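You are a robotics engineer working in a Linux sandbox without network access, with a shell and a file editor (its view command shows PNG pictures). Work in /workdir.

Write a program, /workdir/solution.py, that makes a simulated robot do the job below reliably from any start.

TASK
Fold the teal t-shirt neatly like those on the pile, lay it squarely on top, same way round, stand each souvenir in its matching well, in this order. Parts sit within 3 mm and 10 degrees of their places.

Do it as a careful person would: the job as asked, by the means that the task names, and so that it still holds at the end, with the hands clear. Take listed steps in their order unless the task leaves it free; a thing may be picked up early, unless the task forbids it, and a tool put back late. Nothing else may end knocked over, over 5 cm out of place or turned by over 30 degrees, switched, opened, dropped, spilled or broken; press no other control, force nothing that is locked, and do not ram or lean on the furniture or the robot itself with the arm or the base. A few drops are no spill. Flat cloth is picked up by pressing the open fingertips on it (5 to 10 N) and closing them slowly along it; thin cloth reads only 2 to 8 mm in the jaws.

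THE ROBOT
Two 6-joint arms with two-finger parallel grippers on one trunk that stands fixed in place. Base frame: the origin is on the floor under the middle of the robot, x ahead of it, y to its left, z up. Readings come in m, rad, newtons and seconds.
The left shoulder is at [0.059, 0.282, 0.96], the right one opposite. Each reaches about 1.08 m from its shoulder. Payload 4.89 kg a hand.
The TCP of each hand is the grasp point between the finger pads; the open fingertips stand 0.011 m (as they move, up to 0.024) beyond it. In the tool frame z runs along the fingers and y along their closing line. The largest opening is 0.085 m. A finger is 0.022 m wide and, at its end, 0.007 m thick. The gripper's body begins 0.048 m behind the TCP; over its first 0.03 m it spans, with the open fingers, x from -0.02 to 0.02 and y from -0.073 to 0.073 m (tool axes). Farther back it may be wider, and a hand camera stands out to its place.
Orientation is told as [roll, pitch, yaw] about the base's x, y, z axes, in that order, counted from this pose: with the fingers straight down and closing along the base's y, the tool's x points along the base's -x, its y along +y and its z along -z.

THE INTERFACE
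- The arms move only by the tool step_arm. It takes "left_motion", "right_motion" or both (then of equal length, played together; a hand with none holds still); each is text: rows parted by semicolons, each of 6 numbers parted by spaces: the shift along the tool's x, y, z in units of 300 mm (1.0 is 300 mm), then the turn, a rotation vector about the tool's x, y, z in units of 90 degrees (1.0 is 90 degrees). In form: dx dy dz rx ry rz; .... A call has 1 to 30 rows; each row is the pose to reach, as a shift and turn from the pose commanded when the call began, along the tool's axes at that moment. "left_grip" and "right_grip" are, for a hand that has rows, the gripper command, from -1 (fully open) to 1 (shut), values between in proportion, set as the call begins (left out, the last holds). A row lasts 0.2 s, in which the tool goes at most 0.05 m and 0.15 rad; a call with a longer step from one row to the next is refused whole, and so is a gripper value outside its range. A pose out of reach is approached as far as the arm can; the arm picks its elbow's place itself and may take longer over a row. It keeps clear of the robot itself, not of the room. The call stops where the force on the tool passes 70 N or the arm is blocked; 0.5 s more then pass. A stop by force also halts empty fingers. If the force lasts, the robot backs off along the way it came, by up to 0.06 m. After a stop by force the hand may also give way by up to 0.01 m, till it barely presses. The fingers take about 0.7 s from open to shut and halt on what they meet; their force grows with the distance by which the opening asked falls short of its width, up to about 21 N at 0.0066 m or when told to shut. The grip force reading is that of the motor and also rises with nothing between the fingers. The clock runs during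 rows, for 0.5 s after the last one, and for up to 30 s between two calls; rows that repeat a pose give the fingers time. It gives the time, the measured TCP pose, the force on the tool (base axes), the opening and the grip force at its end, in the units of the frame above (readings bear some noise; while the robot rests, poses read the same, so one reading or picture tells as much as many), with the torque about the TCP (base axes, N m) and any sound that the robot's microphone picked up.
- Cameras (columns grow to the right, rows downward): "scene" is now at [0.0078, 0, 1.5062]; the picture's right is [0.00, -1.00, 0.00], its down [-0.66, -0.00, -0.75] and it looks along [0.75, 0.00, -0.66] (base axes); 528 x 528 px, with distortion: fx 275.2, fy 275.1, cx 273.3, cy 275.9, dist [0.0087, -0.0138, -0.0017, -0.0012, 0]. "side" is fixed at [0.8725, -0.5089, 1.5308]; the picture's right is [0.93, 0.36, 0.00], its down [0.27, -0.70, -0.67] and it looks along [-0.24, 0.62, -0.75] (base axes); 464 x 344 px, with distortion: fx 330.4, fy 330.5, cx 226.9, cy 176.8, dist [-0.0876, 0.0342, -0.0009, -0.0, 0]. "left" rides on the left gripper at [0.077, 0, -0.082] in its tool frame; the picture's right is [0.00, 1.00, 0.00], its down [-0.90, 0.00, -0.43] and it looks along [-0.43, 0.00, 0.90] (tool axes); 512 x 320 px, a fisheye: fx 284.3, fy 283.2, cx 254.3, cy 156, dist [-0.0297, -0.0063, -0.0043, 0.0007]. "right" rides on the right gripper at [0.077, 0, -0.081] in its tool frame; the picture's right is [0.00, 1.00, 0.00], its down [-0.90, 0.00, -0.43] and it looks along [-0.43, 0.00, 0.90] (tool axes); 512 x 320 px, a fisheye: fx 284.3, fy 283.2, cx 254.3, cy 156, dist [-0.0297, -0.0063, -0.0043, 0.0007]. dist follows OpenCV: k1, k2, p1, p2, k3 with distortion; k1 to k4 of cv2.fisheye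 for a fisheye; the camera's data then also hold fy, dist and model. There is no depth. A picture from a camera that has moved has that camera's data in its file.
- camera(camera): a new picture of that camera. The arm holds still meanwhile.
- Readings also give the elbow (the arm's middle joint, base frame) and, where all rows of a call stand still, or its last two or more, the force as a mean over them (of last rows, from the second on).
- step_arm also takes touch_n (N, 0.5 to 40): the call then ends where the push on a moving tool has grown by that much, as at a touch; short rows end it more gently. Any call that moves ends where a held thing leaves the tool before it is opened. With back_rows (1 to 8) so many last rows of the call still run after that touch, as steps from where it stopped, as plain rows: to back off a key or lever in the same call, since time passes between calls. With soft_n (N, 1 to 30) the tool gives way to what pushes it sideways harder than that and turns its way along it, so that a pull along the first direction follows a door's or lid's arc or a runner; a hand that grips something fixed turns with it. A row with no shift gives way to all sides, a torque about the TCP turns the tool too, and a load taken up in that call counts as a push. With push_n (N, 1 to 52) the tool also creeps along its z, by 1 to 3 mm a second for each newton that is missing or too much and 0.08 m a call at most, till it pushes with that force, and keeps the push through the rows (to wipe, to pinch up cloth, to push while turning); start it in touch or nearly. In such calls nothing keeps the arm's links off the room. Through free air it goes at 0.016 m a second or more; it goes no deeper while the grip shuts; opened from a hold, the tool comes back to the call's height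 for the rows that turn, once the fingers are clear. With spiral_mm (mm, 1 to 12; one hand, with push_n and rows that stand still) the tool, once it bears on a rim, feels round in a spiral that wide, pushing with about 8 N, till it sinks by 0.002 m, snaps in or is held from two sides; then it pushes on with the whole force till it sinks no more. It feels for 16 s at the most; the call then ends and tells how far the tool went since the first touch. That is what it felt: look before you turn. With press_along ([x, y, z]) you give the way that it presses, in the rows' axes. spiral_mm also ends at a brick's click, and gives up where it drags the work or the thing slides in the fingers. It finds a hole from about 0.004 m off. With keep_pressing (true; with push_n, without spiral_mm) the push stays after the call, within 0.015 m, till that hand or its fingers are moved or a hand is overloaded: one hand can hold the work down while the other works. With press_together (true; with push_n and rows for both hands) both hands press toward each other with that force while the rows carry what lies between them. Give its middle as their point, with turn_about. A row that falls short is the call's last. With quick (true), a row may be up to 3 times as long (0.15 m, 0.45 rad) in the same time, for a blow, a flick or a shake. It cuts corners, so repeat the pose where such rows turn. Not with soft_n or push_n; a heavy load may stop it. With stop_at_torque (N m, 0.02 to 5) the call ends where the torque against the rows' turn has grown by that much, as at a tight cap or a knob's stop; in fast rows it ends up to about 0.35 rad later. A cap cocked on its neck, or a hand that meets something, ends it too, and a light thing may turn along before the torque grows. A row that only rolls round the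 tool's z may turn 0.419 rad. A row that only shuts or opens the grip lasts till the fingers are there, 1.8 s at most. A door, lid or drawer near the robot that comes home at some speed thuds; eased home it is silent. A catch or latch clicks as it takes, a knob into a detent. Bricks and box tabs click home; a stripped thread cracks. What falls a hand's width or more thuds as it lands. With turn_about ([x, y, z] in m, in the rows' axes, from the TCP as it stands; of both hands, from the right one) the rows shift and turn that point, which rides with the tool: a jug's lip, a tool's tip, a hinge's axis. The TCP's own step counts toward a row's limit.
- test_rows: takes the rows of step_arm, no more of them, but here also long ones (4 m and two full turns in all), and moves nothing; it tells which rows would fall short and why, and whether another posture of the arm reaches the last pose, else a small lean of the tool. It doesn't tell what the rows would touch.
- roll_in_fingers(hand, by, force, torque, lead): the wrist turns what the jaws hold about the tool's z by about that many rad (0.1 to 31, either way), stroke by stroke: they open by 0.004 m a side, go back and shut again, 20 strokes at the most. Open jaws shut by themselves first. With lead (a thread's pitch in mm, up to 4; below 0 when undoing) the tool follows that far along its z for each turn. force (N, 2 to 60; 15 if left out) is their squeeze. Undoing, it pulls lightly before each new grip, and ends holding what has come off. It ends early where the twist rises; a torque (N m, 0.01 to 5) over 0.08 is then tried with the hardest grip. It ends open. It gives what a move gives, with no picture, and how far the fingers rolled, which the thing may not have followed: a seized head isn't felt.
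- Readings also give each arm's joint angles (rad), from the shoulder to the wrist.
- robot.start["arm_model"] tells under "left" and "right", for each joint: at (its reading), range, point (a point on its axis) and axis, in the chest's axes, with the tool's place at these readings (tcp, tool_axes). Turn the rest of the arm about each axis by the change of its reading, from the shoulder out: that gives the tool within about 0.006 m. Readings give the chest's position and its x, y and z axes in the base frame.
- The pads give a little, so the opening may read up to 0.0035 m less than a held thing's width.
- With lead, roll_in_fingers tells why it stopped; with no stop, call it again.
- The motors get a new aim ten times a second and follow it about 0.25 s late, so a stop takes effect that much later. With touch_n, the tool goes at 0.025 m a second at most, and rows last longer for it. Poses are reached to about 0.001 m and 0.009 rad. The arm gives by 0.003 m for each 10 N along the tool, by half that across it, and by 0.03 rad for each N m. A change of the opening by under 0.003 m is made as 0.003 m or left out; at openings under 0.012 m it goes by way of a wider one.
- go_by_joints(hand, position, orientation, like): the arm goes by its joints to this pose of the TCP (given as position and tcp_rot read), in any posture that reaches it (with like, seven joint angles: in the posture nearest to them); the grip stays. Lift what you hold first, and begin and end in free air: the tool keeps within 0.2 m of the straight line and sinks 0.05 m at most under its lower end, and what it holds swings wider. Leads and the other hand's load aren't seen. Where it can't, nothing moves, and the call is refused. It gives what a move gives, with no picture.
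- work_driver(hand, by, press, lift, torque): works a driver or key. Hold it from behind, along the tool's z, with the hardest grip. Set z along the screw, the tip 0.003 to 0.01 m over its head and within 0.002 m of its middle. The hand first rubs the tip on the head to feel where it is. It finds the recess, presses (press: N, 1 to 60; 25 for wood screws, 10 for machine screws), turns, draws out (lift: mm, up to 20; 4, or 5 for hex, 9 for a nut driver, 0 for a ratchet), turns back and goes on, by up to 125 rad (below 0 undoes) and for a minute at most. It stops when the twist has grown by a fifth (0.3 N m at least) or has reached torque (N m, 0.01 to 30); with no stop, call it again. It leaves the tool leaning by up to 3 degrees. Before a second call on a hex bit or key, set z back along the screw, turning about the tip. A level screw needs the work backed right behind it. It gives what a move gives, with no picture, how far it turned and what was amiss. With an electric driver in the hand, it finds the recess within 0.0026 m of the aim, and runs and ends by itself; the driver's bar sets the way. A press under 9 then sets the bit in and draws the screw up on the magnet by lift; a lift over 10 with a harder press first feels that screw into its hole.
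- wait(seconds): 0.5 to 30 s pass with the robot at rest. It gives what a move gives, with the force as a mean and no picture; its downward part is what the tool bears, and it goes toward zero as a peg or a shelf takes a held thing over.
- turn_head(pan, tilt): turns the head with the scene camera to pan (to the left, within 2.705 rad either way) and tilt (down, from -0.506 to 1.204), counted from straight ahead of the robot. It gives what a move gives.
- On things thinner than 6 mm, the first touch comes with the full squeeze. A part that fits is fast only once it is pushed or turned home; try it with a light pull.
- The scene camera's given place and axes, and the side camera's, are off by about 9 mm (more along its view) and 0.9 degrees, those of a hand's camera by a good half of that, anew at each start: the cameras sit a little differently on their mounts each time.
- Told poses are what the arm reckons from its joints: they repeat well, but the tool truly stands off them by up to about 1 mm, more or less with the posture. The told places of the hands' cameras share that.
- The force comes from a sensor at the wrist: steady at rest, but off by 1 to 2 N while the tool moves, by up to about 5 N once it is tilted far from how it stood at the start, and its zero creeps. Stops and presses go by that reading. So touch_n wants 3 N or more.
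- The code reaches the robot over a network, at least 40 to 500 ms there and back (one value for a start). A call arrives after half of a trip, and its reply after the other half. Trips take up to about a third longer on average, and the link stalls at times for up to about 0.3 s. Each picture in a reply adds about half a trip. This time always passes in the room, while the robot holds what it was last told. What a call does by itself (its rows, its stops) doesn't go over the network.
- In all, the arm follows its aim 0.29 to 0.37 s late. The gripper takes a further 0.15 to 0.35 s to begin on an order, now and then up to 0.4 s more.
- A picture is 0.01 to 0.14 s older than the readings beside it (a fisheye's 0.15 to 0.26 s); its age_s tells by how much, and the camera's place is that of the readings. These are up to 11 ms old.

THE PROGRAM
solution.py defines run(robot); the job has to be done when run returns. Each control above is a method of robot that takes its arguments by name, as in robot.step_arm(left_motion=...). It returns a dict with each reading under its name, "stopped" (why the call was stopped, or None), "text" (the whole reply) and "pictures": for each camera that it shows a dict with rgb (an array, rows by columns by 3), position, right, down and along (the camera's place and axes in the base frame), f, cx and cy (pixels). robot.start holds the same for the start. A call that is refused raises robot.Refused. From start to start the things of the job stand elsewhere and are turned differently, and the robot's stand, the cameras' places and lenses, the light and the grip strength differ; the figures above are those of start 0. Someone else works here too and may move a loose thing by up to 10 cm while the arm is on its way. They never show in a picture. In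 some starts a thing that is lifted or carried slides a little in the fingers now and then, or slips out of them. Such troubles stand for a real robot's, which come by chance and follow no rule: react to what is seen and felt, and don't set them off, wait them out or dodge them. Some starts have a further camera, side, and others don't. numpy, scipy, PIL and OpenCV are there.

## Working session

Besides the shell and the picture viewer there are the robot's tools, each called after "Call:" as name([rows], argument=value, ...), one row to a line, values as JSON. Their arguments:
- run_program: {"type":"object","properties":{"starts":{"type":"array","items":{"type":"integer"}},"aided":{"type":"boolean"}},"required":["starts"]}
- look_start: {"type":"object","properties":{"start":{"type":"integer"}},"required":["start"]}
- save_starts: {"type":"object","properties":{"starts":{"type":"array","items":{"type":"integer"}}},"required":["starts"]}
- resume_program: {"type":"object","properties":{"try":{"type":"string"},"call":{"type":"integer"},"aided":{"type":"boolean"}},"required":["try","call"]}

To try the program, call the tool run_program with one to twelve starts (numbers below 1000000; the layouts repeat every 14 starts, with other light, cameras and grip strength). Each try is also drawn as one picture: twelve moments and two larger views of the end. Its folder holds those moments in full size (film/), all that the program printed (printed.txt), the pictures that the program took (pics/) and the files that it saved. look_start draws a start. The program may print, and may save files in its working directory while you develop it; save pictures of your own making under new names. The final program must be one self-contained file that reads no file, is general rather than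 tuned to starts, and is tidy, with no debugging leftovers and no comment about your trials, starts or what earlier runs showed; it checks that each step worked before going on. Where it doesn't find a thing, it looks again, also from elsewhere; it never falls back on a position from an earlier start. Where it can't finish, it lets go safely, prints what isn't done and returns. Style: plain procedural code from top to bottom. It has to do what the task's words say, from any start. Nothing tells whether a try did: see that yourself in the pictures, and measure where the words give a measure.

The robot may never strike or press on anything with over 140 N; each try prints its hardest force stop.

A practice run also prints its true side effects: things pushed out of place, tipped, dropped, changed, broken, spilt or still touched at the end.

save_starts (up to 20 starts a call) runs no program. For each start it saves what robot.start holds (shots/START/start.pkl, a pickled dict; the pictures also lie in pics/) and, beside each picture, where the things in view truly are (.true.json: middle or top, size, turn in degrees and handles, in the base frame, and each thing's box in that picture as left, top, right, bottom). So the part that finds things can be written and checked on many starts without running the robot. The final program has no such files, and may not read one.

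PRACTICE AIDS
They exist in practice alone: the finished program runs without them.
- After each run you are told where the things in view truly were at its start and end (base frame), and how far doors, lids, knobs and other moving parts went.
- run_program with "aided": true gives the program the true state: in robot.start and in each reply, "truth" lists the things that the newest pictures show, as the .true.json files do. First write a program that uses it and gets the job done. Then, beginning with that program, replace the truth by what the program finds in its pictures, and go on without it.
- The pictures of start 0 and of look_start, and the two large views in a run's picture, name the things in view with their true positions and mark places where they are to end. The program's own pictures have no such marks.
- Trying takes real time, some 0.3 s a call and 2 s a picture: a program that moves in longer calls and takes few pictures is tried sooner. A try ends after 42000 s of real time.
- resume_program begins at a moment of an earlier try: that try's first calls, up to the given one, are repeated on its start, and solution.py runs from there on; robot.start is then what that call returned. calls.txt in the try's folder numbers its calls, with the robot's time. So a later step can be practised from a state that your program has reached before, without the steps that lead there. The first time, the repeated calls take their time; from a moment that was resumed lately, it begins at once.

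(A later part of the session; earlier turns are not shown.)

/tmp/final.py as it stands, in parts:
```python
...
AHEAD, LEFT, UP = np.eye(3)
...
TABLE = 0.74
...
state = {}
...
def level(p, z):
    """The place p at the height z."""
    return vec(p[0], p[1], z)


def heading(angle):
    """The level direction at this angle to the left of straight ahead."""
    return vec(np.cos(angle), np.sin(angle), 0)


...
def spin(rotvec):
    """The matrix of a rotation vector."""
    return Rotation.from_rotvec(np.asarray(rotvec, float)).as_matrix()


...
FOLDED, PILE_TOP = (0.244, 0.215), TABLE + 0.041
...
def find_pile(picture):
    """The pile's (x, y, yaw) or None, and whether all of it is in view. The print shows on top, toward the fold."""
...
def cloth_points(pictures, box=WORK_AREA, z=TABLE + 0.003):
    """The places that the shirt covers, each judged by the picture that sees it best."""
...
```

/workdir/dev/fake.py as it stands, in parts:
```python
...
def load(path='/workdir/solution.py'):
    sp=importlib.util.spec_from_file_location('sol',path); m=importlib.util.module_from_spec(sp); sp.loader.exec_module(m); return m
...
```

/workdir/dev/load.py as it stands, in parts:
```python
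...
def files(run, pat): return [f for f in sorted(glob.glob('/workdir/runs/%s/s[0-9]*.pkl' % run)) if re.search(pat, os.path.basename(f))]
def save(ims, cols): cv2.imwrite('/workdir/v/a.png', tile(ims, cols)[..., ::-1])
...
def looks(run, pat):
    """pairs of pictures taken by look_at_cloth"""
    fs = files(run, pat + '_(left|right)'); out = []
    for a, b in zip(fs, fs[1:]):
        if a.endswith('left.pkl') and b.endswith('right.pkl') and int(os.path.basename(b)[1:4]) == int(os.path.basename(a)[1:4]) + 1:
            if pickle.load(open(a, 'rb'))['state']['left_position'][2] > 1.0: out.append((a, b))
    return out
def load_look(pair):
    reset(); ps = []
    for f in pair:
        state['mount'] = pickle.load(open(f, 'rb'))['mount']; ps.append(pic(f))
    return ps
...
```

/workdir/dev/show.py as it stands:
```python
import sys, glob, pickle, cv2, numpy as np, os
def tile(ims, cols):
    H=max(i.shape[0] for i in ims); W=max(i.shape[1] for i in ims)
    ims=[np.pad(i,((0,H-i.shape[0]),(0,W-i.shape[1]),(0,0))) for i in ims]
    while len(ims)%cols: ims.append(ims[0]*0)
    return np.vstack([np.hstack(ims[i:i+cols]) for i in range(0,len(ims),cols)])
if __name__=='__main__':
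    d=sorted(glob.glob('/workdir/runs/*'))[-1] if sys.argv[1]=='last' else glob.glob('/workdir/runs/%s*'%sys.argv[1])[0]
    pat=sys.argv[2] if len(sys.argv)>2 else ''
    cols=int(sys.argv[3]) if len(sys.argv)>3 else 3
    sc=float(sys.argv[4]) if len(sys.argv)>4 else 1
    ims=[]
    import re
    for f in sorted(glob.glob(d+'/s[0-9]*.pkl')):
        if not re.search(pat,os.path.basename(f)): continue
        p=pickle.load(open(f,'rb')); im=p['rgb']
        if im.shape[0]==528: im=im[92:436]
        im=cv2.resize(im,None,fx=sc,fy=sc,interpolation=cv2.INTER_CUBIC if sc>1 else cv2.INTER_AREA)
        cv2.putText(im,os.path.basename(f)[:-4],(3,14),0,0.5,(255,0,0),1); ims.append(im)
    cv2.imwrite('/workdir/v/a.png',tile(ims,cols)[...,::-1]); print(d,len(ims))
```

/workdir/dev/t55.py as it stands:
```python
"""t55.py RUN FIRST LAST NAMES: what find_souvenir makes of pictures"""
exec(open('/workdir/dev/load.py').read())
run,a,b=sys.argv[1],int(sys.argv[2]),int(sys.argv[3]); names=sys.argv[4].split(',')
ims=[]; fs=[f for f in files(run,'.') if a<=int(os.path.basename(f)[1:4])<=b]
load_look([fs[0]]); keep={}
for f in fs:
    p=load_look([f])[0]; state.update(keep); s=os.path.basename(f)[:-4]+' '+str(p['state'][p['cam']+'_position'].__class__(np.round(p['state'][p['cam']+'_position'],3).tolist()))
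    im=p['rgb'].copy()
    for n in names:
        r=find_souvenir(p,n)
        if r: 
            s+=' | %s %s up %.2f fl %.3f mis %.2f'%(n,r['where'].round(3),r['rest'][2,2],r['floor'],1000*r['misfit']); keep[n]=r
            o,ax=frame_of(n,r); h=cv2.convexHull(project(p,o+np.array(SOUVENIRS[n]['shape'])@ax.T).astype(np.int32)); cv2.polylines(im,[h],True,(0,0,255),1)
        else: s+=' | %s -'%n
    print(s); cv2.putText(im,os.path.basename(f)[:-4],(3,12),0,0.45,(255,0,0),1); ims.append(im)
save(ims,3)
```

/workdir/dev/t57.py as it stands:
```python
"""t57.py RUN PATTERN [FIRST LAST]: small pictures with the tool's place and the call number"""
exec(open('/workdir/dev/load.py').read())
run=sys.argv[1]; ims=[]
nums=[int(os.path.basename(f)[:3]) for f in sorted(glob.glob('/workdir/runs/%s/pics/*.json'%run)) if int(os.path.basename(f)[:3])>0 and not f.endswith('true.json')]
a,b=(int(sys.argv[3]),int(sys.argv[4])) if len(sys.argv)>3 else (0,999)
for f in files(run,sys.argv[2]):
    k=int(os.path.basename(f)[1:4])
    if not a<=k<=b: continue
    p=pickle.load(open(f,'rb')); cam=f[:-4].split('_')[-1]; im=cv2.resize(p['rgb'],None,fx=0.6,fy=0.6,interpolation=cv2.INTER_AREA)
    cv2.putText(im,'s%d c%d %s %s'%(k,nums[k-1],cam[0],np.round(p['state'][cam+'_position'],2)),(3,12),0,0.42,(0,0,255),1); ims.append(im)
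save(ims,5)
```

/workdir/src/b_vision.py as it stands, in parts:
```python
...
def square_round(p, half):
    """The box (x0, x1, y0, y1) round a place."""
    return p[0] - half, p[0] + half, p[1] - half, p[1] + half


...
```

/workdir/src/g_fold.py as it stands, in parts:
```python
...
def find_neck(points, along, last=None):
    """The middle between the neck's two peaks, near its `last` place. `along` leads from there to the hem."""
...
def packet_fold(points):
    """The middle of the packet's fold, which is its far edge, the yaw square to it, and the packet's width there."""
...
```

```bash
cd /workdir; cat > dev/t68.py <<'E'
"""t68.py RUNS: the packet's shoulders on the table and on the pile"""
exec(open('/workdir/dev/load.py').read())
rows=[]
for r in sys.argv[1].split(','):
  for d in sorted(glob.glob('/workdir/runs/'+r),key=lambda d:(d.split('_start')[0],int(d.split('start')[-1]))):
    run=os.path.basename(d); fs=files(run,'[0-9]_result_right')
    if not fs: continue
    pts=cloth_points(load_look(looks(run,'half')[-1]),z=TABLE+0.012); fold,yaw,wd=packet_fold(pts)
    t=(pts-fold)@spin(UP*yaw); sh=t[t[:,0]<-0.12]; nk=(find_neck(pts,heading(yaw))-fold)@spin(UP*yaw)
    state.update(top=PILE_TOP,border=pts[:,1].min()-0.01); state.pop('home',None)
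    w,_=find_pile(load_look(files(run,'fetch_right')[-1:])[0])
    p=load_look([fs[0]])[0]
    q=(cloth_points([p],square_round(w,0.22),PILE_TOP+0.015)-level(w,0))@spin(UP*w[2]); s=q[q[:,0]>0.0]; f=q[q[:,0]<-0.07]
    n2=find_neck(q,-AHEAD)
    row=[yaw,wd,-t[:,0].min(),sh[:,1].min(),sh[:,1].max(),nk[1],s[:,1].min(),s[:,1].max(),n2[1],f[:,1].min(),f[:,1].max(),q[:,0].min(),q[:,0].max(),w[2]]
    rows.append(row); print(run,'yaw %5.2f fold %.3f len %.3f | table %.3f %.3f neck %6.3f | pile %.3f %.3f neck %6.3f | fold end %.3f %.3f | x %.3f %.3f pileyaw %.2f'%tuple(row))
np.save('/tmp/rows.npy',rows)
R=np.array(rows); a=(R[:,3]+R[:,4])/2; b=(R[:,6]+R[:,7])/2
print('mid',np.polyfit(a,b,1),np.corrcoef(a,b)[0,1],a.std(),b.std(),b.mean(),(b-np.polyval(np.polyfit(a,b,1),a)).std())
print('neck',np.polyfit(R[:,5],R[:,8],1),np.corrcoef(R[:,5],R[:,8])[0,1])
wa,wb=R[:,4]-R[:,3],R[:,7]-R[:,6]; print('width',wa.mean(),wa.std(),wb.mean(),wb.std(),np.corrcoef(wa,wb)[0,1])
E
python3 dev/t68.py '026_*,030_*,032_*'
```

```text
026_start54 yaw  0.09 fold 0.194 len 0.215 | table -0.097 0.115 neck  0.019 | pile -0.106 0.107 neck  0.011 | fold end -0.097 0.098 | x -0.122 0.117 pileyaw 0.20
026_start55 yaw  0.14 fold 0.188 len 0.222 | table -0.090 0.110 neck  0.026 | pile -0.112 0.108 neck  0.030 | fold end -0.094 0.096 | x -0.124 0.119 pileyaw 0.63
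026_start56 yaw  0.08 fold 0.197 len 0.220 | table -0.101 0.109 neck  0.007 | pile -0.105 0.108 neck  0.004 | fold end -0.098 0.099 | x -0.124 0.121 pileyaw 0.60
026_start58 yaw  0.06 fold 0.177 len 0.220 | table -0.096 0.105 neck  0.006 | pile -0.111 0.104 neck -0.024 | fold end -0.093 0.088 | x -0.121 0.125 pileyaw 0.27
026_start59 yaw  0.07 fold 0.193 len 0.226 | table -0.096 0.120 neck  0.008 | pile -0.102 0.115 neck  0.011 | fold end -0.097 0.103 | x -0.124 0.121 pileyaw 0.29
026_start60 yaw -0.01 fold 0.182 len 0.222 | table -0.105 0.115 neck -0.019 | pile -0.102 0.116 neck  0.012 | fold end -0.093 0.094 | x -0.124 0.115 pileyaw 0.17
026_start61 yaw  0.06 fold 0.195 len 0.220 | table -0.098 0.109 neck  0.023 | pile -0.103 0.117 neck  0.005 | fold end -0.099 0.098 | x -0.119 0.123 pileyaw 0.40
026_start62 yaw  0.07 fold 0.198 len 0.213 | table -0.096 0.110 neck  0.005 | pile -0.101 0.120 neck -0.008 | fold end -0.099 0.100 | x -0.119 0.119 pileyaw 0.52
026_start64 yaw -0.05 fold 0.192 len 0.222 | table -0.099 0.109 neck  0.005 | pile -0.117 0.105 neck -0.015 | fold end -0.094 0.099 | x -0.126 0.124 pileyaw 0.06
026_start65 yaw -0.07 fold 0.178 len 0.228 | table -0.102 0.097 neck  0.016 | pile -0.103 0.109 neck  0.009 | fold end -0.089 0.097 | x -0.123 0.123 pileyaw 0.59
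030_start66 yaw  0.01 fold 0.206 len 0.214 | table -0.104 0.115 neck  0.012 | pile -0.115 0.119 neck -0.001 | fold end -0.103 0.106 | x -0.117 0.129 pileyaw 0.27
030_start68 yaw  0.01 fold 0.200 len 0.215 | table -0.109 0.105 neck -0.001 | pile -0.116 0.111 neck -0.021 | fold end -0.100 0.106 | x -0.118 0.128 pileyaw 0.20
030_start69 yaw  0.03 fold 0.184 len 0.221 | table -0.091 0.117 neck  0.015 | pile -0.102 0.105 neck  0.021 | fold end -0.097 0.092 | x -0.121 0.125 pileyaw 0.64
030_start70 yaw -0.12 fold 0.187 len 0.223 | table -0.098 0.103 neck  0.013 | pile -0.112 0.111 neck -0.003 | fold end -0.093 0.092 | x -0.124 0.124 pileyaw 0.41
030_start71 yaw  0.02 fold 0.180 len 0.223 | table -0.103 0.096 neck  0.007 | pile -0.112 0.102 neck -0.016 | fold end -0.096 0.095 | x -0.119 0.114 pileyaw 0.40
030_start72 yaw  0.10 fold 0.186 len 0.218 | table -0.096 0.112 neck  0.002 | pile -0.114 0.111 neck -0.005 | fold end -0.097 0.092 | x -0.124 0.114 pileyaw 0.44
030_start73 yaw  0.10 fold 0.199 len 0.224 | table -0.097 0.116 neck  0.019 | pile -0.105 0.109 neck  0.011 | fold end -0.100 0.098 | x -0.124 0.125 pileyaw 0.29
030_start74 yaw -0.15 fold 0.200 len 0.218 | table -0.102 0.110 neck  0.005 | pile -0.110 0.103 neck -0.001 | fold end -0.099 0.101 | x -0.125 0.121 pileyaw 0.16
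030_start75 yaw -0.06 fold 0.182 len 0.231 | table -0.106 0.102 neck  0.002 | pile -0.115 0.099 neck -0.005 | fold end -0.090 0.098 | x -0.126 0.122 pileyaw 0.41
030_start76 yaw  0.00 fold 0.188 len 0.224 | table -0.108 0.100 neck -0.006 | pile -0.117 0.100 neck -0.026 | fold end -0.092 0.091 | x -0.128 0.123 pileyaw 0.52
030_start77 yaw -0.10 fold 0.194 len 0.222 | table -0.105 0.108 neck -0.041 | pile -0.113 0.107 neck  0.029 | fold end -0.095 0.101 | x -0.124 0.120 pileyaw 0.10
032_start79 yaw  0.07 fold 0.205 len 0.215 | table -0.116 0.108 neck  0.012 | pile -0.117 0.120 neck  0.016 | fold end -0.100 0.106 | x -0.122 0.117 pileyaw 0.59
032_start80 yaw -0.01 fold 0.200 len 0.218 | table -0.096 0.111 neck  0.016 | pile -0.105 0.115 neck  0.031 | fold end -0.096 0.100 | x -0.121 0.116 pileyaw 0.27
032_start82 yaw -0.12 fold 0.195 len 0.222 | table -0.108 0.105 neck -0.008 | pile -0.113 0.114 neck -0.026 | fold end -0.096 0.099 | x -0.123 0.118 pileyaw 0.15
032_start83 yaw  0.15 fold 0.185 len 0.227 | table -0.105 0.114 neck  0.009 | pile -0.120 0.135 neck -0.027 | fold end -0.100 0.096 | x -0.123 0.125 pileyaw 0.52
032_start84 yaw  0.16 fold 0.194 len 0.227 | table -0.105 0.108 neck  0.007 | pile -0.112 0.111 neck  0.011 | fold end -0.097 0.102 | x -0.134 0.127 pileyaw 0.30
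032_start85 yaw -0.03 fold 0.228 len 0.215 | table -0.099 0.119 neck  0.011 | pile -0.106 0.145 neck  0.017 | fold end -0.110 0.118 | x -0.119 0.125 pileyaw 0.42
032_start86 yaw  0.05 fold 0.192 len 0.220 | table -0.100 0.106 neck  0.014 | pile -0.110 0.110 neck -0.006 | fold end -0.094 0.096 | x -0.121 0.121 pileyaw 0.42
032_start87 yaw  0.13 fold 0.198 len 0.219 | table -0.103 0.111 neck  0.004 | pile -0.121 0.109 neck  0.011 | fold end -0.102 0.099 | x -0.117 0.126 pileyaw 0.30
032_start88 yaw  0.00 fold 0.194 len 0.224 | table -0.105 0.099 neck  0.005 | pile -0.113 0.124 neck  0.006 | fold end -0.099 0.103 | x -0.124 0.122 pileyaw 0.38
032_start89 yaw  0.19 fold 0.189 len 0.226 | table -0.098 0.111 neck  0.016 | pile -0.109 0.107 neck  0.015 | fold end -0.096 0.094 | x -0.120 0.117 pileyaw 0.39
mid [ 0.5102 -0.0011] 0.4208780905835554 0.004726869002924559 0.005729504391222145 0.0009159177853256714 0.0051973320386436575
neck [0.1804 0.0009] 0.13781674958474688
width 0.2099662025653117 0.0063309581080158986 0.22234181566735273 0.010679718919863955 0.4985016181908489
```

```bash
cd /workdir; grep -h "view result" runs/024_*/log.txt | cut -c1-420; python3 - <<'E'
import json,glob
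f=sorted(glob.glob('/workdir/shots/*/pics/*scene*.true.json')+glob.glob('/workdir/shots/*/*scene*.true.json'))[0]
for t in json.load(open(f)) if isinstance(json.load(open(f)),list) else json.load(open(f)).get('things',[]):
    if 'shirt' in t['name']: print(t)
E
ls runs/032_start83/film; python3 -c "
import pickle,glob
p=pickle.load(open(sorted(glob.glob('/workdir/runs/024_start33/s*result_right.pkl'))[0],'rb')); print(p['state'].keys()); print([t for t in p['truth'] if 'shirt' in t['name']])"
```

```text
[426.5|7306]   view result {'centre': [0.821, -0.247, 0.795], 'top_z': 0.818, 'own_corners': [[0.929, -0.161, 0.797], [0.958, -0.26, 0.79], [0.874, -0.238, 0.792], [0.858, -0.216, 0.788]], 'lies_open': 0.28, 'neck': [0.929, -0.209, 0.8]}
[328.0|6263]   view result {'centre': [0.701, -0.308, 0.797], 'top_z': 0.823, 'own_corners': [[0.786, -0.209, 0.808], [0.833, -0.345, 0.783], [0.752, -0.282, 0.798], [0.749, -0.271, 0.793]], 'lies_open': 0.27, 'neck': [0.806, -0.259, 0.797]}
[380.4|6773]   view result {'centre': [0.699, -0.278, 0.795], 'top_z': 0.83, 'own_corners': [[0.82, -0.199, 0.795], [0.826, -0.3, 0.81], [0.754, -0.276, 0.787], [0.737, -0.263, 0.788]], 'lies_open': 0.28, 'neck': [0.804, -0.245, 0.806]}
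[371.0|6210]   view result {'centre': [0.8, -0.245, 0.797], 'top_z': 0.82, 'own_corners': [[0.905, -0.178, 0.784], [0.923, -0.276, 0.794], [0.853, -0.242, 0.799], [0.86, -0.232, 0.793]], 'lies_open': 0.27, 'neck': [0.916, -0.238, 0.791]}
[334.5|6073]   view result {'centre': [0.732, -0.292, 0.796], 'top_z': 0.819, 'own_corners': [[0.832, -0.238, 0.787], [0.863, -0.308, 0.785], [0.785, -0.261, 0.801], [0.78, -0.277, 0.794]], 'lies_open': 0.27, 'neck': [0.84, -0.243, 0.788]}
[341.0|6766]   view result {'centre': [0.684, -0.236, 0.798], 'top_z': 0.823, 'own_corners': [[0.766, -0.214, 0.787], [0.791, -0.282, 0.786], [0.762, -0.234, 0.808], [0.752, -0.223, 0.805]], 'lies_open': 0.26, 'neck': [0.802, -0.228, 0.783]}
[308.3|6310]   view result {'centre': [0.673, -0.238, 0.796], 'top_z': 0.821, 'own_corners': [[0.781, -0.175, 0.792], [0.787, -0.29, 0.796], [0.718, -0.224, 0.788], [0.726, -0.218, 0.801]], 'lies_open': 0.28, 'neck': [0.791, -0.221, 0.794]}
[347.6|6565]   view result {'centre': [0.714, -0.296, 0.798], 'top_z': 0.821, 'own_corners': [[0.783, -0.171, 0.786], [0.822, -0.289, 0.795], [0.777, -0.282, 0.789], [0.754, -0.247, 0.786]], 'lies_open': 0.27, 'neck': [0.814, -0.236, 0.788]}
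[336.8|6611]   view result {'centre': [0.787, -0.267, 0.795], 'top_z': 0.818, 'own_corners': [[0.896, -0.175, 0.793], [0.893, -0.314, 0.8], [0.858, -0.28, 0.79], [0.834, -0.256, 0.791]], 'lies_open': 0.29, 'neck': [0.908, -0.253, 0.79]}
[387.2|6315]   view result {'centre': [0.695, -0.273, 0.795], 'top_z': 0.819, 'own_corners': [[0.802, -0.194, 0.788], [0.822, -0.278, 0.791], [0.719, -0.257, 0.796], [0.755, -0.275, 0.798]], 'lies_open': 0.27, 'neck': [0.807, -0.253, 0.795]}
[337.1|6363]   view result {'centre': [0.694, -0.278, 0.794], 'top_z': 0.821, 'own_corners': [[0.814, -0.233, 0.793], [0.839, -0.345, 0.788], [0.728, -0.258, 0.801], [0.731, -0.262, 0.794]], 'lies_open': 0.29, 'neck': [0.797, -0.257, 0.801]}
[316.4|6494]   view result {'centre': [0.819, -0.255, 0.794], 'top_z': 0.818, 'own_corners': [[0.887, -0.154, 0.791], [0.959, -0.238, 0.788], [0.843, -0.232, 0.79], [0.853, -0.21, 0.809]], 'lies_open': 0.28, 'neck': [0.918, -0.191, 0.791]}
{'name': 'teal t-shirt', 'centre': [0.744, -0.255, 0.766], 'corners': [[0.715, -0.109, 0.748], [0.624, -0.303, 0.745], [0.766, -0.387, 0.77], [0.855, -0.208, 0.743]], 'top_z': 0.82, 'own_corners': [[0.692, -0.284, 0.746], [0.713, -0.235, 0.742], [0.758, -0.288, 0.741], [0.727, -0.11, 0.747]], 'lies_open': 0.2, 'neck': [0.78, -0.213, 0.742], 'box': [301, 271, 374, 321]}
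00_0s.png
01_23s.png
02_46s.png
03_69s.png
04_92s.png
05_118s.png
06_166s.png
07_211s.png
08_262s.png
09_328s.png
10_414s.png
11_523s.png
dict_keys(['stopped', 't', 'left_position', 'left_tcp_rot', 'left_force', 'left_mean force', 'left_ft_torque', 'left_grip_width', 'left_gripper_force', 'left_joint angles', 'left_elbow', 'right_position', 'right_tcp_rot', 'right_force', 'right_mean force', 'right_ft_torque', 'right_grip_width', 'right_gripper_force', 'right_joint angles', 'right_elbow', "left joints allow a turn about the tool's z of", "right joints allow a turn about the tool's z of", 'chest position', 'chest axes', 'head pan, tilt'])
[{'name': 'teal t-shirt', 'centre': [0.732, -0.292, 0.796], 'corners': [[0.777, -0.152, 0.786], [0.599, -0.244, 0.798], [0.678, -0.422, 0.799], [0.878, -0.336, 0.789]], 'top_z': 0.819, 'own_corners': [[0.832, -0.238, 0.787], [0.863, -0.308, 0.785], [0.785, -0.261, 0.801], [0.78, -0.277, 0.794]], 'lies_open': 0.27, 'neck': [0.84, -0.243, 0.788]}, {'name': 'folded teal t-shirt', 'centre': [0.748, -0.289, 0.771], 'size': [0.215, 0.244, 0.021], 'yaw': -67.0, 'tilt': 0, 'foot_top_z': [0.761, 0.781]}, {'name': 'folded teal t-shirt', 'centre': [0.761, -0.285, 0.75], 'size': [0.215, 0.244, 0.021], 'yaw': -70.0, 'tilt': 0, 'foot_top_z': [0.738, 0.762]}]
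```

```bash
cd /workdir; python3 - <<'E'
exec(open('/workdir/dev/load.py').read())
for run in ('024_start33','024_start40','024_start31'):
    for a,b in looks(run,'.')[1:6]:
        A,B=(pickle.load(open(f,'rb'))['state'] for f in (a,b))
        print(run,a[-22:],A['left_force'],A.get('left_mean force'),A['right_force'],A.get('right_mean force'),B['t']-A['t'],B['left_force'])
E
grep -h -A1 "before taut" runs/024_*/log.txt | grep -v '^--' | awk 'NR%4==1||NR%4==2' | cut -c1-120; python3 dev/t57.py 032_start81 . 7 46
```

```text
024_start33 33/s003_ready_left.pkl [-0.2, -0.6, 0.0] [-0.25, -0.42, 0.63] [-0.2, 0.6, -0.2] [-0.26, 0.63, 0.29] 0.0 [-0.2, -0.6, 0.0]
024_start33 t33/s018_rope_left.pkl [-0.1, -0.2, 0.5] [-0.52, -0.52, 0.48] [-0.3, 0.9, 0.3] [-0.1, 1.04, 0.58] 0.0 [-0.1, -0.2, 0.5]
024_start33 t33/s021_rope_left.pkl [-0.3, -0.6, 0.4] [-0.03, -0.69, 0.53] [-0.3, 1.3, 0.6] [-0.04, 1.12, 0.29] 0.0 [-0.3, -0.6, 0.4]
024_start33 3/s025_spread_left.pkl [0.0, -0.8, 0.5] [-0.62, -0.39, 0.77] [0.0, 0.8, 0.2] [-0.84, 0.92, 0.55] 0.0 [0.0, -0.8, 0.5]
024_start33 33/s029_sides_left.pkl [-0.6, -0.4, 0.4] [-0.83, -0.37, 0.67] [-0.2, 1.2, 0.4] [-1.01, 0.97, 0.89] 0.0 [-0.6, -0.4, 0.4]
024_start40 40/s003_ready_left.pkl [-0.2, 0.1, 0.7] [-0.16, 0.08, 0.92] [-0.5, 0.1, -0.4] [-0.32, -0.3, 0.03] 0.0 [-0.2, 0.1, 0.7]
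024_start40 t40/s019_rope_left.pkl [0.4, 0.3, 0.0] [-0.33, 0.02, 0.61] [-0.6, -0.1, 0.0] [0.02, 0.03, 0.31] 0.0 [0.4, 0.3, 0.0]
024_start40 t40/s022_rope_left.pkl [0.3, 0.1, 0.2] [0.5, 0.01, 0.85] [0.2, -0.5, -0.1] [0.0, 0.02, -0.01] 0.0 [0.3, 0.1, 0.2]
024_start40 0/s026_spread_left.pkl [0.4, 0.1, 0.9] [-0.41, 0.26, 0.71] [-0.2, 0.4, 0.2] [-1.08, 0.08, 0.32] 0.0 [0.4, 0.1, 0.9]
024_start40 40/s030_sides_left.pkl [0.1, 0.4, 0.6] [-0.57, 0.57, 0.92] [-0.7, -0.6, 0.2] [-1.28, -0.36, 0.57] 0.0 [0.1, 0.4, 0.6]
024_start31 31/s003_ready_left.pkl [-0.7, 0.6, -0.4] [-1.08, 0.32, 0.5] [0.3, 0.6, 0.0] [-0.18, 0.46, 0.2] 0.0 [-0.7, 0.6, -0.4]
024_start31 t31/s018_rope_left.pkl [0.1, -0.1, -0.1] [-0.77, 0.14, -0.06] [-0.4, 0.2, -0.2] [-0.01, 0.59, 0.15] 0.0 [0.1, -0.1, -0.1]
024_start31 t31/s021_rope_left.pkl [-0.5, 0.7, -0.4] [-0.72, -0.13, 0.25] [-0.1, 0.1, -0.1] [-0.09, 0.37, -0.15] 0.0 [-0.5, 0.7, -0.4]
024_start31 1/s025_spread_left.pkl [-0.8, 0.4, -0.2] [-1.41, 0.32, 0.07] [0.2, 0.3, 0.1] [-0.73, 0.48, 0.26] 0.0 [-0.8, 0.4, -0.2]
024_start31 31/s029_sides_left.pkl [-0.7, 0.0, -0.5] [-1.57, 0.37, -0.18] [0.0, 0.4, -0.2] [-0.67, 0.26, -0.18] 0.0 [-0.7, 0.0, -0.5]
[227.9|2495] before taut 0.4654 [-0.4, 0.3, -0.5] [0.1, -0.7, -1.4]
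[229.9|2593]    !! False stopped in row 6 (left hand): the force on the tool changed by as much as was asked; the c []
[155.2|1716] before taut 0.4804 [-0.7, -0.4, 1.0] [-2.0, 3.2, -0.4]
[156.6|1773]    !! False stopped in row 4 (left hand): the force on the tool changed by as much as was asked; the c []
[194.1|2052] before taut 0.4968 [-1.3, -0.4, 2.0] [0.0, 0.4, -0.9]
[196.5|2155]    !! False stopped in row 8 (right hand): the force on the tool changed by as much as was asked; the  []
[188.7|1822] before taut 0.492 [0.1, 0.6, -1.4] [0.5, 0.1, 0.0]
[191.1|1921]    !! False stopped in row 8 (left hand): the force on the tool changed by as much as was asked; the c []
[157.6|1638] before taut 0.4952 [-0.6, 1.2, -1.0] [0.0, 0.6, -0.7]
[159.7|1720]    !! False stopped in row 7 (right hand): the force on the tool changed by as much as was asked; the  []
[174.7|2100] before taut 0.4764 [-1.3, -2.1, -0.8] [-0.5, 0.8, 0.0]
[176.5|2266]    !! False stopped in row 6 (right hand): the force on the tool changed by as much as was asked; the  []
[142.7|1784] before taut 0.4776 [0.0, -0.6, -1.0] [0.3, 0.3, 0.9]
[144.6|1863]    !! False stopped in row 6 (right hand): the force on the tool changed by as much as was asked; the  []
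[175.8|2231] before taut 0.4893 [0.3, -1.5, -0.6] [0.3, 1.9, -0.9]
[177.9|2311]    !! False stopped in row 7 (left hand): the force on the tool changed by as much as was asked; the c []
[170.5|1734] before taut 0.4917 [0.0, -1.0, 0.0] [0.2, -0.5, 1.2]
[172.7|1813]    !! False stopped in row 8 (right hand): the force on the tool changed by as much as was asked; the  []
[211.8|1958] before taut 0.4873 [-0.3, 0.3, 0.5] [-1.7, -1.8, -2.7]
[213.8|2046]    !! False stopped in row 6 (left hand): the force on the tool changed by as much as was asked; the c []
[170.9|2060] before taut 0.4832 [0.3, -0.5, -4.0] [-0.6, 0.6, -0.2]
[172.8|2161]    !! False stopped in row 6 (right hand): the force on the tool changed by as much as was asked; the  []
[153.9|1902] before taut 0.4434 [-0.6, -1.2, 0.3] [-0.1, -0.3, -0.9]
[155.9|1997]    !! False stopped in row 7 (right hand): the force on the tool changed by as much as was asked; the  []
```

View /workdir/v/a.png

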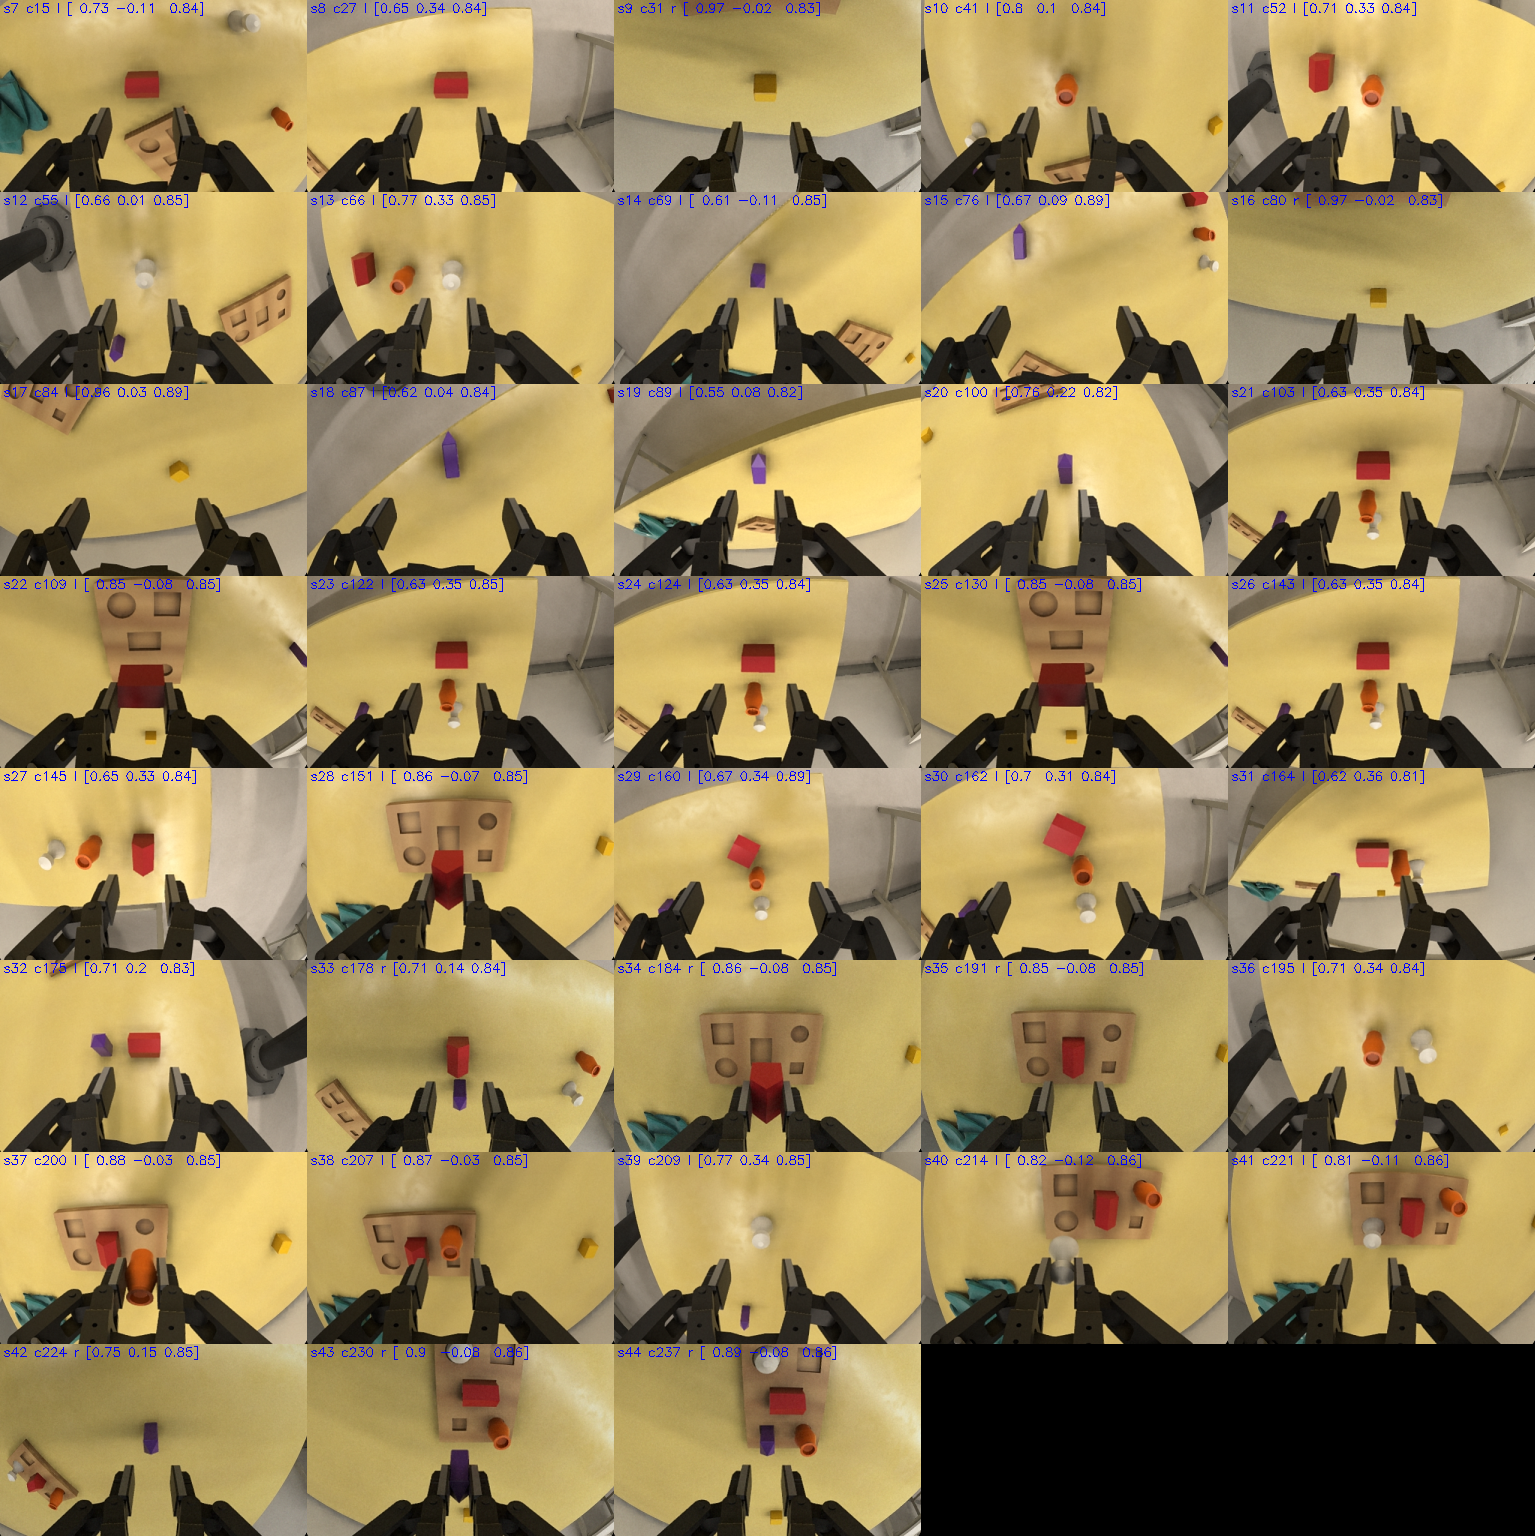

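```bash
cd /workdir; awk 'NR>=24 && NR<42' runs/032_start81/calls.txt | tr '\n' ';'; echo; echo; awk 'NR>=92 && NR<165' runs/032_start81/calls.txt | tr '\n' ';'; echo; python3 dev/t55.py 032_start81 9 9 cube; cat src/c_things.py | sed -n 1,244p
```

```text
24 37.8 s step_arm;25 37.9 s camera;26 38.9 s step_arm;27 41.3 s step_arm;28 43.3 s step_arm;29 45.1 s step_arm;30 46.7 s step_arm;31 49.9 s step_arm;32 52.6 s step_arm;33 52.8 s camera;34 54.0 s step_arm;35 56.4 s step_arm;36 58.4 s step_arm;37 61.2 s step_arm;38 62.3 s step_arm;39 64.0 s step_arm;40 65.6 s step_arm;41 67.2 s step_arm;

92 165.7 s step_arm;93 169.7 s step_arm;94 171.3 s step_arm;95 172.6 s step_arm;96 174.2 s step_arm;97 175.8 s step_arm;98 175.9 s camera;99 177.7 s step_arm;100 177.8 s camera;101 179.1 s step_arm;102 181.5 s step_arm;103 183.5 s step_arm;104 187.5 s step_arm;105 187.6 s camera;106 188.7 s step_arm;107 189.9 s step_arm;108 191.0 s step_arm;109 195.4 s step_arm;110 196.6 s step_arm;111 200.6 s step_arm;112 202.6 s step_arm;113 204.0 s step_arm;114 205.6 s step_arm;115 207.1 s step_arm;116 207.2 s camera;117 210.1 s step_arm;118 210.2 s camera;119 211.6 s step_arm;120 213.9 s step_arm;121 215.7 s step_arm;122 219.7 s step_arm;123 219.8 s camera;124 220.9 s step_arm;125 222.1 s step_arm;126 223.2 s step_arm;127 235.3 s step_arm;128 236.5 s step_arm;129 240.3 s step_arm;130 243.1 s step_arm;131 243.2 s camera;132 245.1 s step_arm;133 245.2 s camera;134 247.7 s step_arm;135 247.8 s camera;136 249.0 s step_arm;137 251.4 s step_arm;138 253.2 s step_arm;139 256.8 s step_arm;140 258.2 s step_arm;141 259.8 s step_arm;142 261.2 s step_arm;143 262.8 s step_arm;144 262.9 s camera;145 265.7 s step_arm;146 268.9 s step_arm;147 269.0 s camera;148 270.3 s step_arm;149 272.7 s step_arm;150 274.7 s step_arm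;151 277.5 s step_arm;152 277.6 s camera;153 278.6 s step_arm;154 279.8 s step_arm;155 281.2 s step_arm;156 287.2 s step_arm;157 288.8 s step_arm;158 290.4 s step_arm;159 290.5 s camera;160 294.1 s step_arm;161 296.9 s step_arm;162 297.0 s camera;163 298.3 s step_arm;164 300.7 s step_arm;
s009_clear_right [0.974, -0.017, 0.827] | cube [1.022 0.004 0.436] up 1.00 fl 0.740 mis 0.43

# ---------------------------------------------------------------- the stand and the souvenirs

def block(x, y, *heights):
    """The corners of a rectangle, at each of these heights."""
    return [(a * x / 2, b * y / 2, z) for z in heights for a in (-1, 1) for b in (-1, 1)]


def turned(*rings):
    """Points on rings given as (radius, height)."""
    return [(r * np.cos(a), r * np.sin(a), z) for r, z in rings for a in np.arange(16) * np.pi / 8]


STAND_SIZE, STAND_TOP, WELL_DEPTH = (0.096, 0.144), TABLE + 0.014, 0.006
UPRIGHT = np.eye(3)

# shape: corners of the hull, from the middle of the foot. widths: across x and y, or one for a round part.
# grip: height of the fingertips. well, hole: middle and size in the stand. falls: how it lies when toppled.
SOUVENIRS = {
    'house': dict(shape=block(0.036, 0.024, 0, 0.0225) + block(0.036, 0, 0.036), widths=(0.036, 0.024), grip=0.012,
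                  well=(0, 0), hole=(0.0372, 0.0255), falls=[(1.571, 0, 0), (0, 1.571, 0)]),
    'cube': dict(shape=block(0.023, 0.023, 0, 0.025) + block(0.025, 0.025, 0.001, 0.024), widths=(0.025, 0.025),
                 grip=0.012, well=(0.0237, 0.0446), hole=(0.0265, 0.0265), falls=[]),
    'vase': dict(shape=turned((0.0097, 0), (0.013, 0.024), (0.0092, 0.046)), widths=(0.026,), grip=0.012,
                 well=(0.0237, -0.0446), hole=(0.0213,), falls=[(1.42, 0, 0), (3.1416, 0, 0)]),
    'pawn': dict(shape=turned((0.0135, 0), (0.0135, 0.005), (0.0105, 0.037), (0.006, 0.0405), (0, 0.044)),
                 widths=(0.020,), grip=0.024, well=(-0.0217, 0.0446), hole=(0.0295,), falls=[(1.68, 0, 0)]),
    'tower': dict(shape=block(0.016, 0.016, 0, 0.040) + block(0, 0, 0.054), widths=(0.016, 0.016), grip=0.022,
                  well=(-0.0217, -0.0446), hole=(0.0175, 0.0175), falls=[(1.571, 0, 0)]),
}


def placed(points, where, z):
    """Points of a thing's own frame with the thing at (x, y, yaw) and the height z."""
    return np.asarray(points, float) @ spin(UP * where[2]).T + level(where, z)


def well_rims(names):
    """Points round the rims of these souvenirs' wells, and points a little onward, in the stand's frame."""
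    points, onward = [], []
    for part in (SOUVENIRS[name] for name in names):
        for k in range(16):
            angle = k * np.pi / 8 if len(part['hole']) == 1 else k // 4 * np.pi / 2
            out, along = heading(angle), heading(angle - np.pi / 2)
            if len(part['hole']) == 1:
                point = out * part['hole'][0] / 2
            else:
                point = (out + along * (k % 4 - 1.5) * 0.45) * vec(*part['hole'], 0) / 2
            points.append(point + vec(*part['well'], 0))
            onward.append(points[-1] + along * 0.001)
    return np.array(points), np.array(onward)


def top_view(picture, image, box, step, z):
    """An image as it lies on the level plane z, and the places of the cells. box is (x0, x1, y0, y1)."""
    xs, ys = np.arange(box[0], box[1], step), np.arange(box[2], box[3], step)
    places = np.stack(np.broadcast_arrays(xs[:, None], ys[None], z), -1)
    return sample(image, project(picture, places)), places


def fit_stand(picture, guess):
    """The stand's (x, y, yaw) near a guess, by the rims of its empty wells, and the names of the wells that fit."""
    def rims(names):
        points = well_rims(names)
        return lambda where: [project(picture, placed(p, where, STAND_TOP)) for p in points]

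    names = [name for name in SOUVENIRS if name not in state['seated']]
    outline, points = rims(names), well_rims(names)[0]
    side = 1.5 * normals_of(*outline(guess))
    turns = (-0.08, -0.04, 0, 0.04, 0.08) if len(names) > 2 else (0,)
    trials = guess + np.array(list(product(np.arange(-7, 8) * 0.0016, np.arange(-7, 8) * 0.0016, turns)))
    pixels = project(picture, np.array([placed(points, where, STAND_TOP) for where in trials]))
    contrast = np.clip(sample(picture['light'], pixels + side) - sample(picture['light'], pixels - side), -0.15, 0.15)
    where = trials[contrast.sum(axis=1).argmax()]
    for least in (0.6, 0.75):
        if names:
            likely, spread = vec(*where[:2], where[2] if names[1:] else guess[2]), vec(0.005, 0.005, 0.01)
            where, on_edge = edge_fit(picture['light'], rims(names), where, likely, spread, (3, 2, 1.5), 0.04)
            names = [name for name, share in zip(names, on_edge.reshape(-1, 16).mean(axis=1)) if share >= least]
    return where, names


def find_stand(picture):
    """The stand's (x, y, yaw), or None."""
    wood = (picture['red'] > 0.06) & (picture['red'] < 0.27) & (np.abs(picture['blue'] - 0.05) < 0.2)
    view, places = top_view(picture, wood & (picture['light'] > -0.8), (0.55, 1.25, -0.4, 0.7), 0.002, STAND_TOP)
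    fits = []
    for patch in blobs(morph(morph(view > 0.5, cv2.MORPH_OPEN, 3), cv2.MORPH_CLOSE, 9), 1200)[:3]:
        middle, size, angle = cv2.minAreaRect(places[patch][:, :2].astype(np.float32))
        if 0.12 < max(size) < 0.19:
            yaw = np.radians(angle) + (np.pi / 2 if size[0] > size[1] else 0)
            fits += [fit_stand(picture, vec(*middle, yaw + flip)) for flip in (0, np.pi)]
    where, wells = max(fits, key=lambda fit: len(fit[1]), default=(None, []))
    return where if len(wells) >= max(4 - len(state['seated']), 1) else None


def own_fingers(picture):
    """Where a hand camera sees its own fingers, with a margin."""
    dark = morph((picture['light'] < -0.85) & (np.abs(picture['red']) < 0.3), cv2.MORPH_OPEN, 3)
    fingers = sum((patch for patch in blobs(dark, 500) if patch[-1].any()), np.zeros(dark.shape)) > 0
    return morph(fingers, cv2.MORPH_DILATE, 7)


def teal(picture):
    """Where the picture shows the shirts' colour."""
    r, g, b = cv2.split(cv2.GaussianBlur(picture['rgb'].astype(np.float32), (0, 0), 0.7))
    return ((r < 0.72 * g - 1) & (r < 0.66 * b + 3) & (b > 0.72 * g)
            & (picture['blue'] < 0.62 - 0.1 * picture['red']) & (g > 14))


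def masks_of(picture, name):
    """Where the picture shows a souvenir's colour; for the white pawn at several levels, to part it from glare."""
    red, blue, light = picture['red'], picture['blue'], picture['light']
    purple = (blue > 0.3) & (red > 0.03) & (red < 0.12 + 0.4 * blue)
    yellow = (blue < -0.2) & (red > 0.0) & (red < 0.2 - 0.15 * blue)
    if name == 'cube':
        return [yellow]
    if name == 'tower':
        return [purple & ~own_fingers(picture)]
    if name == 'pawn':
        # Beside an overexposed table, whose red is cut off, the pawn looks redder.
        warmest = 0.12 if np.mean(picture['rgb'][..., 0] > 250) > 0.25 else 0.03
        grey = (red < warmest) & (red > -0.22) & (light > -0.6) & ~morph(own_fingers(picture), cv2.MORPH_DILATE, 7)
        return [grey & (blue > least) for least in (0.15, 0.2, 0.24, 0.28, 0.32)]
    house = morph((red + 0.3 * blue > 0.8) & ~purple, cv2.MORPH_OPEN, 5)
    vase = morph((red > 0.42) & (blue < -0.3) & (red < 0.8) & ~yellow, cv2.MORPH_OPEN, 5)
    far = [cv2.distanceTransform((~core).astype(np.uint8), cv2.DIST_L2, 3) for core in (house, vase)]
    mine, other = far if name == 'house' else far[::-1]
    return [(red > 0.27) & ~purple & ~yellow & (mine < other) & (mine < 45)]


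def fit_silhouette(picture, patch, shape, z, yaws):
    """(misfit in m, (x, y, yaw)) of a convex shape on the level z whose silhouette is the patch."""
    ways = np.array([heading(a)[:2] for a in np.arange(24) * np.pi / 12]).T
    pixels = pixels_of(patch)
    reach = (pixels @ ways).max(axis=0)
    middle = on_level(picture, pixels.mean(axis=0), z + np.mean(shape, axis=0)[2])[0]

    def misses(values):
        return (project(picture, placed(shape, values, z + 0.0014)) @ ways).max(axis=0) + values[3] - reach

    fits = []
    for yaw in yaws:
        guess = vec(middle[0], middle[1], yaw, -0.6)
        values = solve(misses, guess, guess, vec(0.02, 0.02, 1.0, 0.25), max(1.5, np.sqrt(len(pixels)) / 30), 5)
        misfit = np.sqrt(np.mean(misses(values) ** 2) + 0.25 * (values[3] - guess[3]) ** 2)
        fits.append((misfit * np.linalg.norm(middle - picture['position']) / picture['f'], tuple(values[:3])))
    return min(fits)


def resting(name, rest):
    """A souvenir's hull as it rests in the attitude `rest`, and how far that lifts the middle of its foot."""
    shape = np.array(SOUVENIRS[name]['shape']) @ rest.T
    return shape - UP * shape[:, 2].min(), -shape[:, 2].min()


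def patches_of(picture, name):
    """The patches in a picture that have a souvenir's colour and about its size."""
    cloth = teal(picture)
    for patch in (p for mask in masks_of(picture, name) for p in blobs(morph(mask, cv2.MORPH_OPEN, 3), 50)[:20]):
        spot = on_level(picture, pixels_of(patch).mean(axis=0), TABLE + 0.02)[0]
        area = patch.sum() * (np.linalg.norm(spot - picture['position']) / picture['f']) ** 2
        if 0.5 < spot[0] < 1.25 and 0.00018 < area < 0.003 and not at_border(patch):
            rim = morph(patch, cv2.MORPH_DILATE, 15) & ~morph(patch, cv2.MORPH_DILATE, 7)
            paler = np.median(picture['blue'][patch]) - np.median(picture['blue'][rim])
            if cloth[rim].mean() < 0.8 and (name != 'pawn' or paler > 0.13):
                yield patch


def floor_under(picture, patch):
    """The height of what a thing in the picture stands on: the stand or the table."""
    if 'stand' not in state:
        return TABLE
    spot = on_level(picture, pixels_of(patch).mean(axis=0), STAND_TOP + 0.015)[0]
    inside = np.abs((spot - level(state['stand'], 0)) @ spin(UP * state['stand'][2]))[:2] < np.array(STAND_SIZE) / 2
    return STAND_TOP if inside.all() else TABLE


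def frame_of(name, spot):
    """Origin and axes of a souvenir at a spot."""
    origin = level(spot['where'], spot['floor'] + resting(name, spot['rest'])[1])
    return origin, spin(UP * spot['where'][2]) @ spot['rest']


def vase_doubt(picture, patch, spot):
    """How much speaks against the vase being this way round: its mouth is hollow and its neck slimmer than its foot."""
    origin, axes = frame_of('vase', spot)
    axis, view = axes[:, 2], unit(picture['position'] - origin - axes[:, 2] * 0.023)
    if abs(axis[2]) > 0.9:
        rings = origin + np.array(turned(*[(r, 0.046 * (axis[2] > 0)) for r in (0.003, 0.007, 0.008)])) @ axes.T
        middle, *lip = sample(np.log(picture['rgb'][..., 0] + 6.0), project(picture, rings)).reshape(3, -1).mean(axis=1)
        return 0.0007 * (spot['misfit'] < 0.001 and (max(lip) - middle > 0.1) != (axis[2] > 0))
    across = np.linspace(-0.014, 0.014, 57)[:, None] * unit(np.cross(view, axis))
    foot, neck = (sample(patch, project(picture, origin + axis * z + across)).sum() * 0.0005 for z in (0.006, 0.04))
    if abs(axis @ view) < 0.45 and abs(neck - foot) > 0.001:
        return 0.0007 * (neck > foot)
    return 0.0007 * ('vase' in state and axis @ frame_of('vase', state['vase'])[1][:, 2] < -0.3)


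def find_souvenir(picture, name):
    """A souvenir, upright or toppled: dict of where (x, y, yaw), rest, floor and misfit; or None."""
    part, fits = SOUVENIRS[name], []
    period = np.pi if name == 'house' else np.pi / 2 if len(part['widths']) == 2 else 0.1
    was_upright = name not in state or state[name]['rest'] is UPRIGHT
    for patch in patches_of(picture, name):
        floor = floor_under(picture, patch)
        for rest in [UPRIGHT] + [spin(fall) for fall in part['falls']]:
            for yaw in np.arange(0, period, np.pi / 6) if abs(rest[2, 2]) > 0.9 else np.arange(8) * np.pi / 4:
                misfit, where = fit_silhouette(picture, patch, resting(name, rest)[0], floor, [yaw])
                misfit += 0.0003 * ((rest is UPRIGHT) != was_upright)
                fit = dict(where=vec(*where), rest=rest, floor=floor, misfit=misfit)
                fit['misfit'] += vase_doubt(picture, patch, fit) if name == 'vase' else 0
                fits.append(fit)
            if was_upright and min(fit['misfit'] for fit in fits) < 0.0005:
                break
    best = min(fits, key=lambda fit: fit['misfit'], default=None)
    may_lean = name in state and state[name]['floor'] > TABLE
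    return best if best and best['misfit'] < (0.004 if may_lean else 0.0022) else None


def well_of(name):
    """(x, y, yaw) of a souvenir's well."""
    stand = state['stand']
    return vec(*placed(vec(*SOUVENIRS[name]['well'], 0), stand, 0)[:2], stand[2])


def looks_seated(picture, name):
    """Whether the picture shows the souvenir standing upright in its well."""
    well, shape = well_of(name), np.maximum(SOUVENIRS[name]['shape'], (-1, -1, WELL_DEPTH))
    fits = [fit_silhouette(picture, patch, shape, STAND_TOP - WELL_DEPTH, [well[2]])
            for patch in patches_of(picture, name)]
    log('seated?', name, [(round(1000 * m, 2), round(1000 * dist(w, well), 1)) for m, w in fits])  #D
    most = 0.0014 if len(SOUVENIRS[name]['widths']) == 1 else 0.0007
    return any(misfit < most and dist(where, well) < 0.005 for misfit, where in fits)


def table_reach(picture, box, way):
    """How far the table's top goes on within a box, toward the robot or to the left."""
    bare = (np.abs(picture['red']) < 0.12) & (np.abs(picture['blue']) < 0.25) & (picture['light'] > -0.8)
    view, places = top_view(picture, bare, box, 0.003, TABLE)
    for top in blobs(morph(view > 0.5, cv2.MORPH_OPEN, 5), 100)[:1]:
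        reach = np.where(top, places @ way, -np.inf).max(axis=int(way[1] != 0))
        return np.percentile(reach[np.isfinite(reach)], 60)
    raise Setback('cannot see the table')
```

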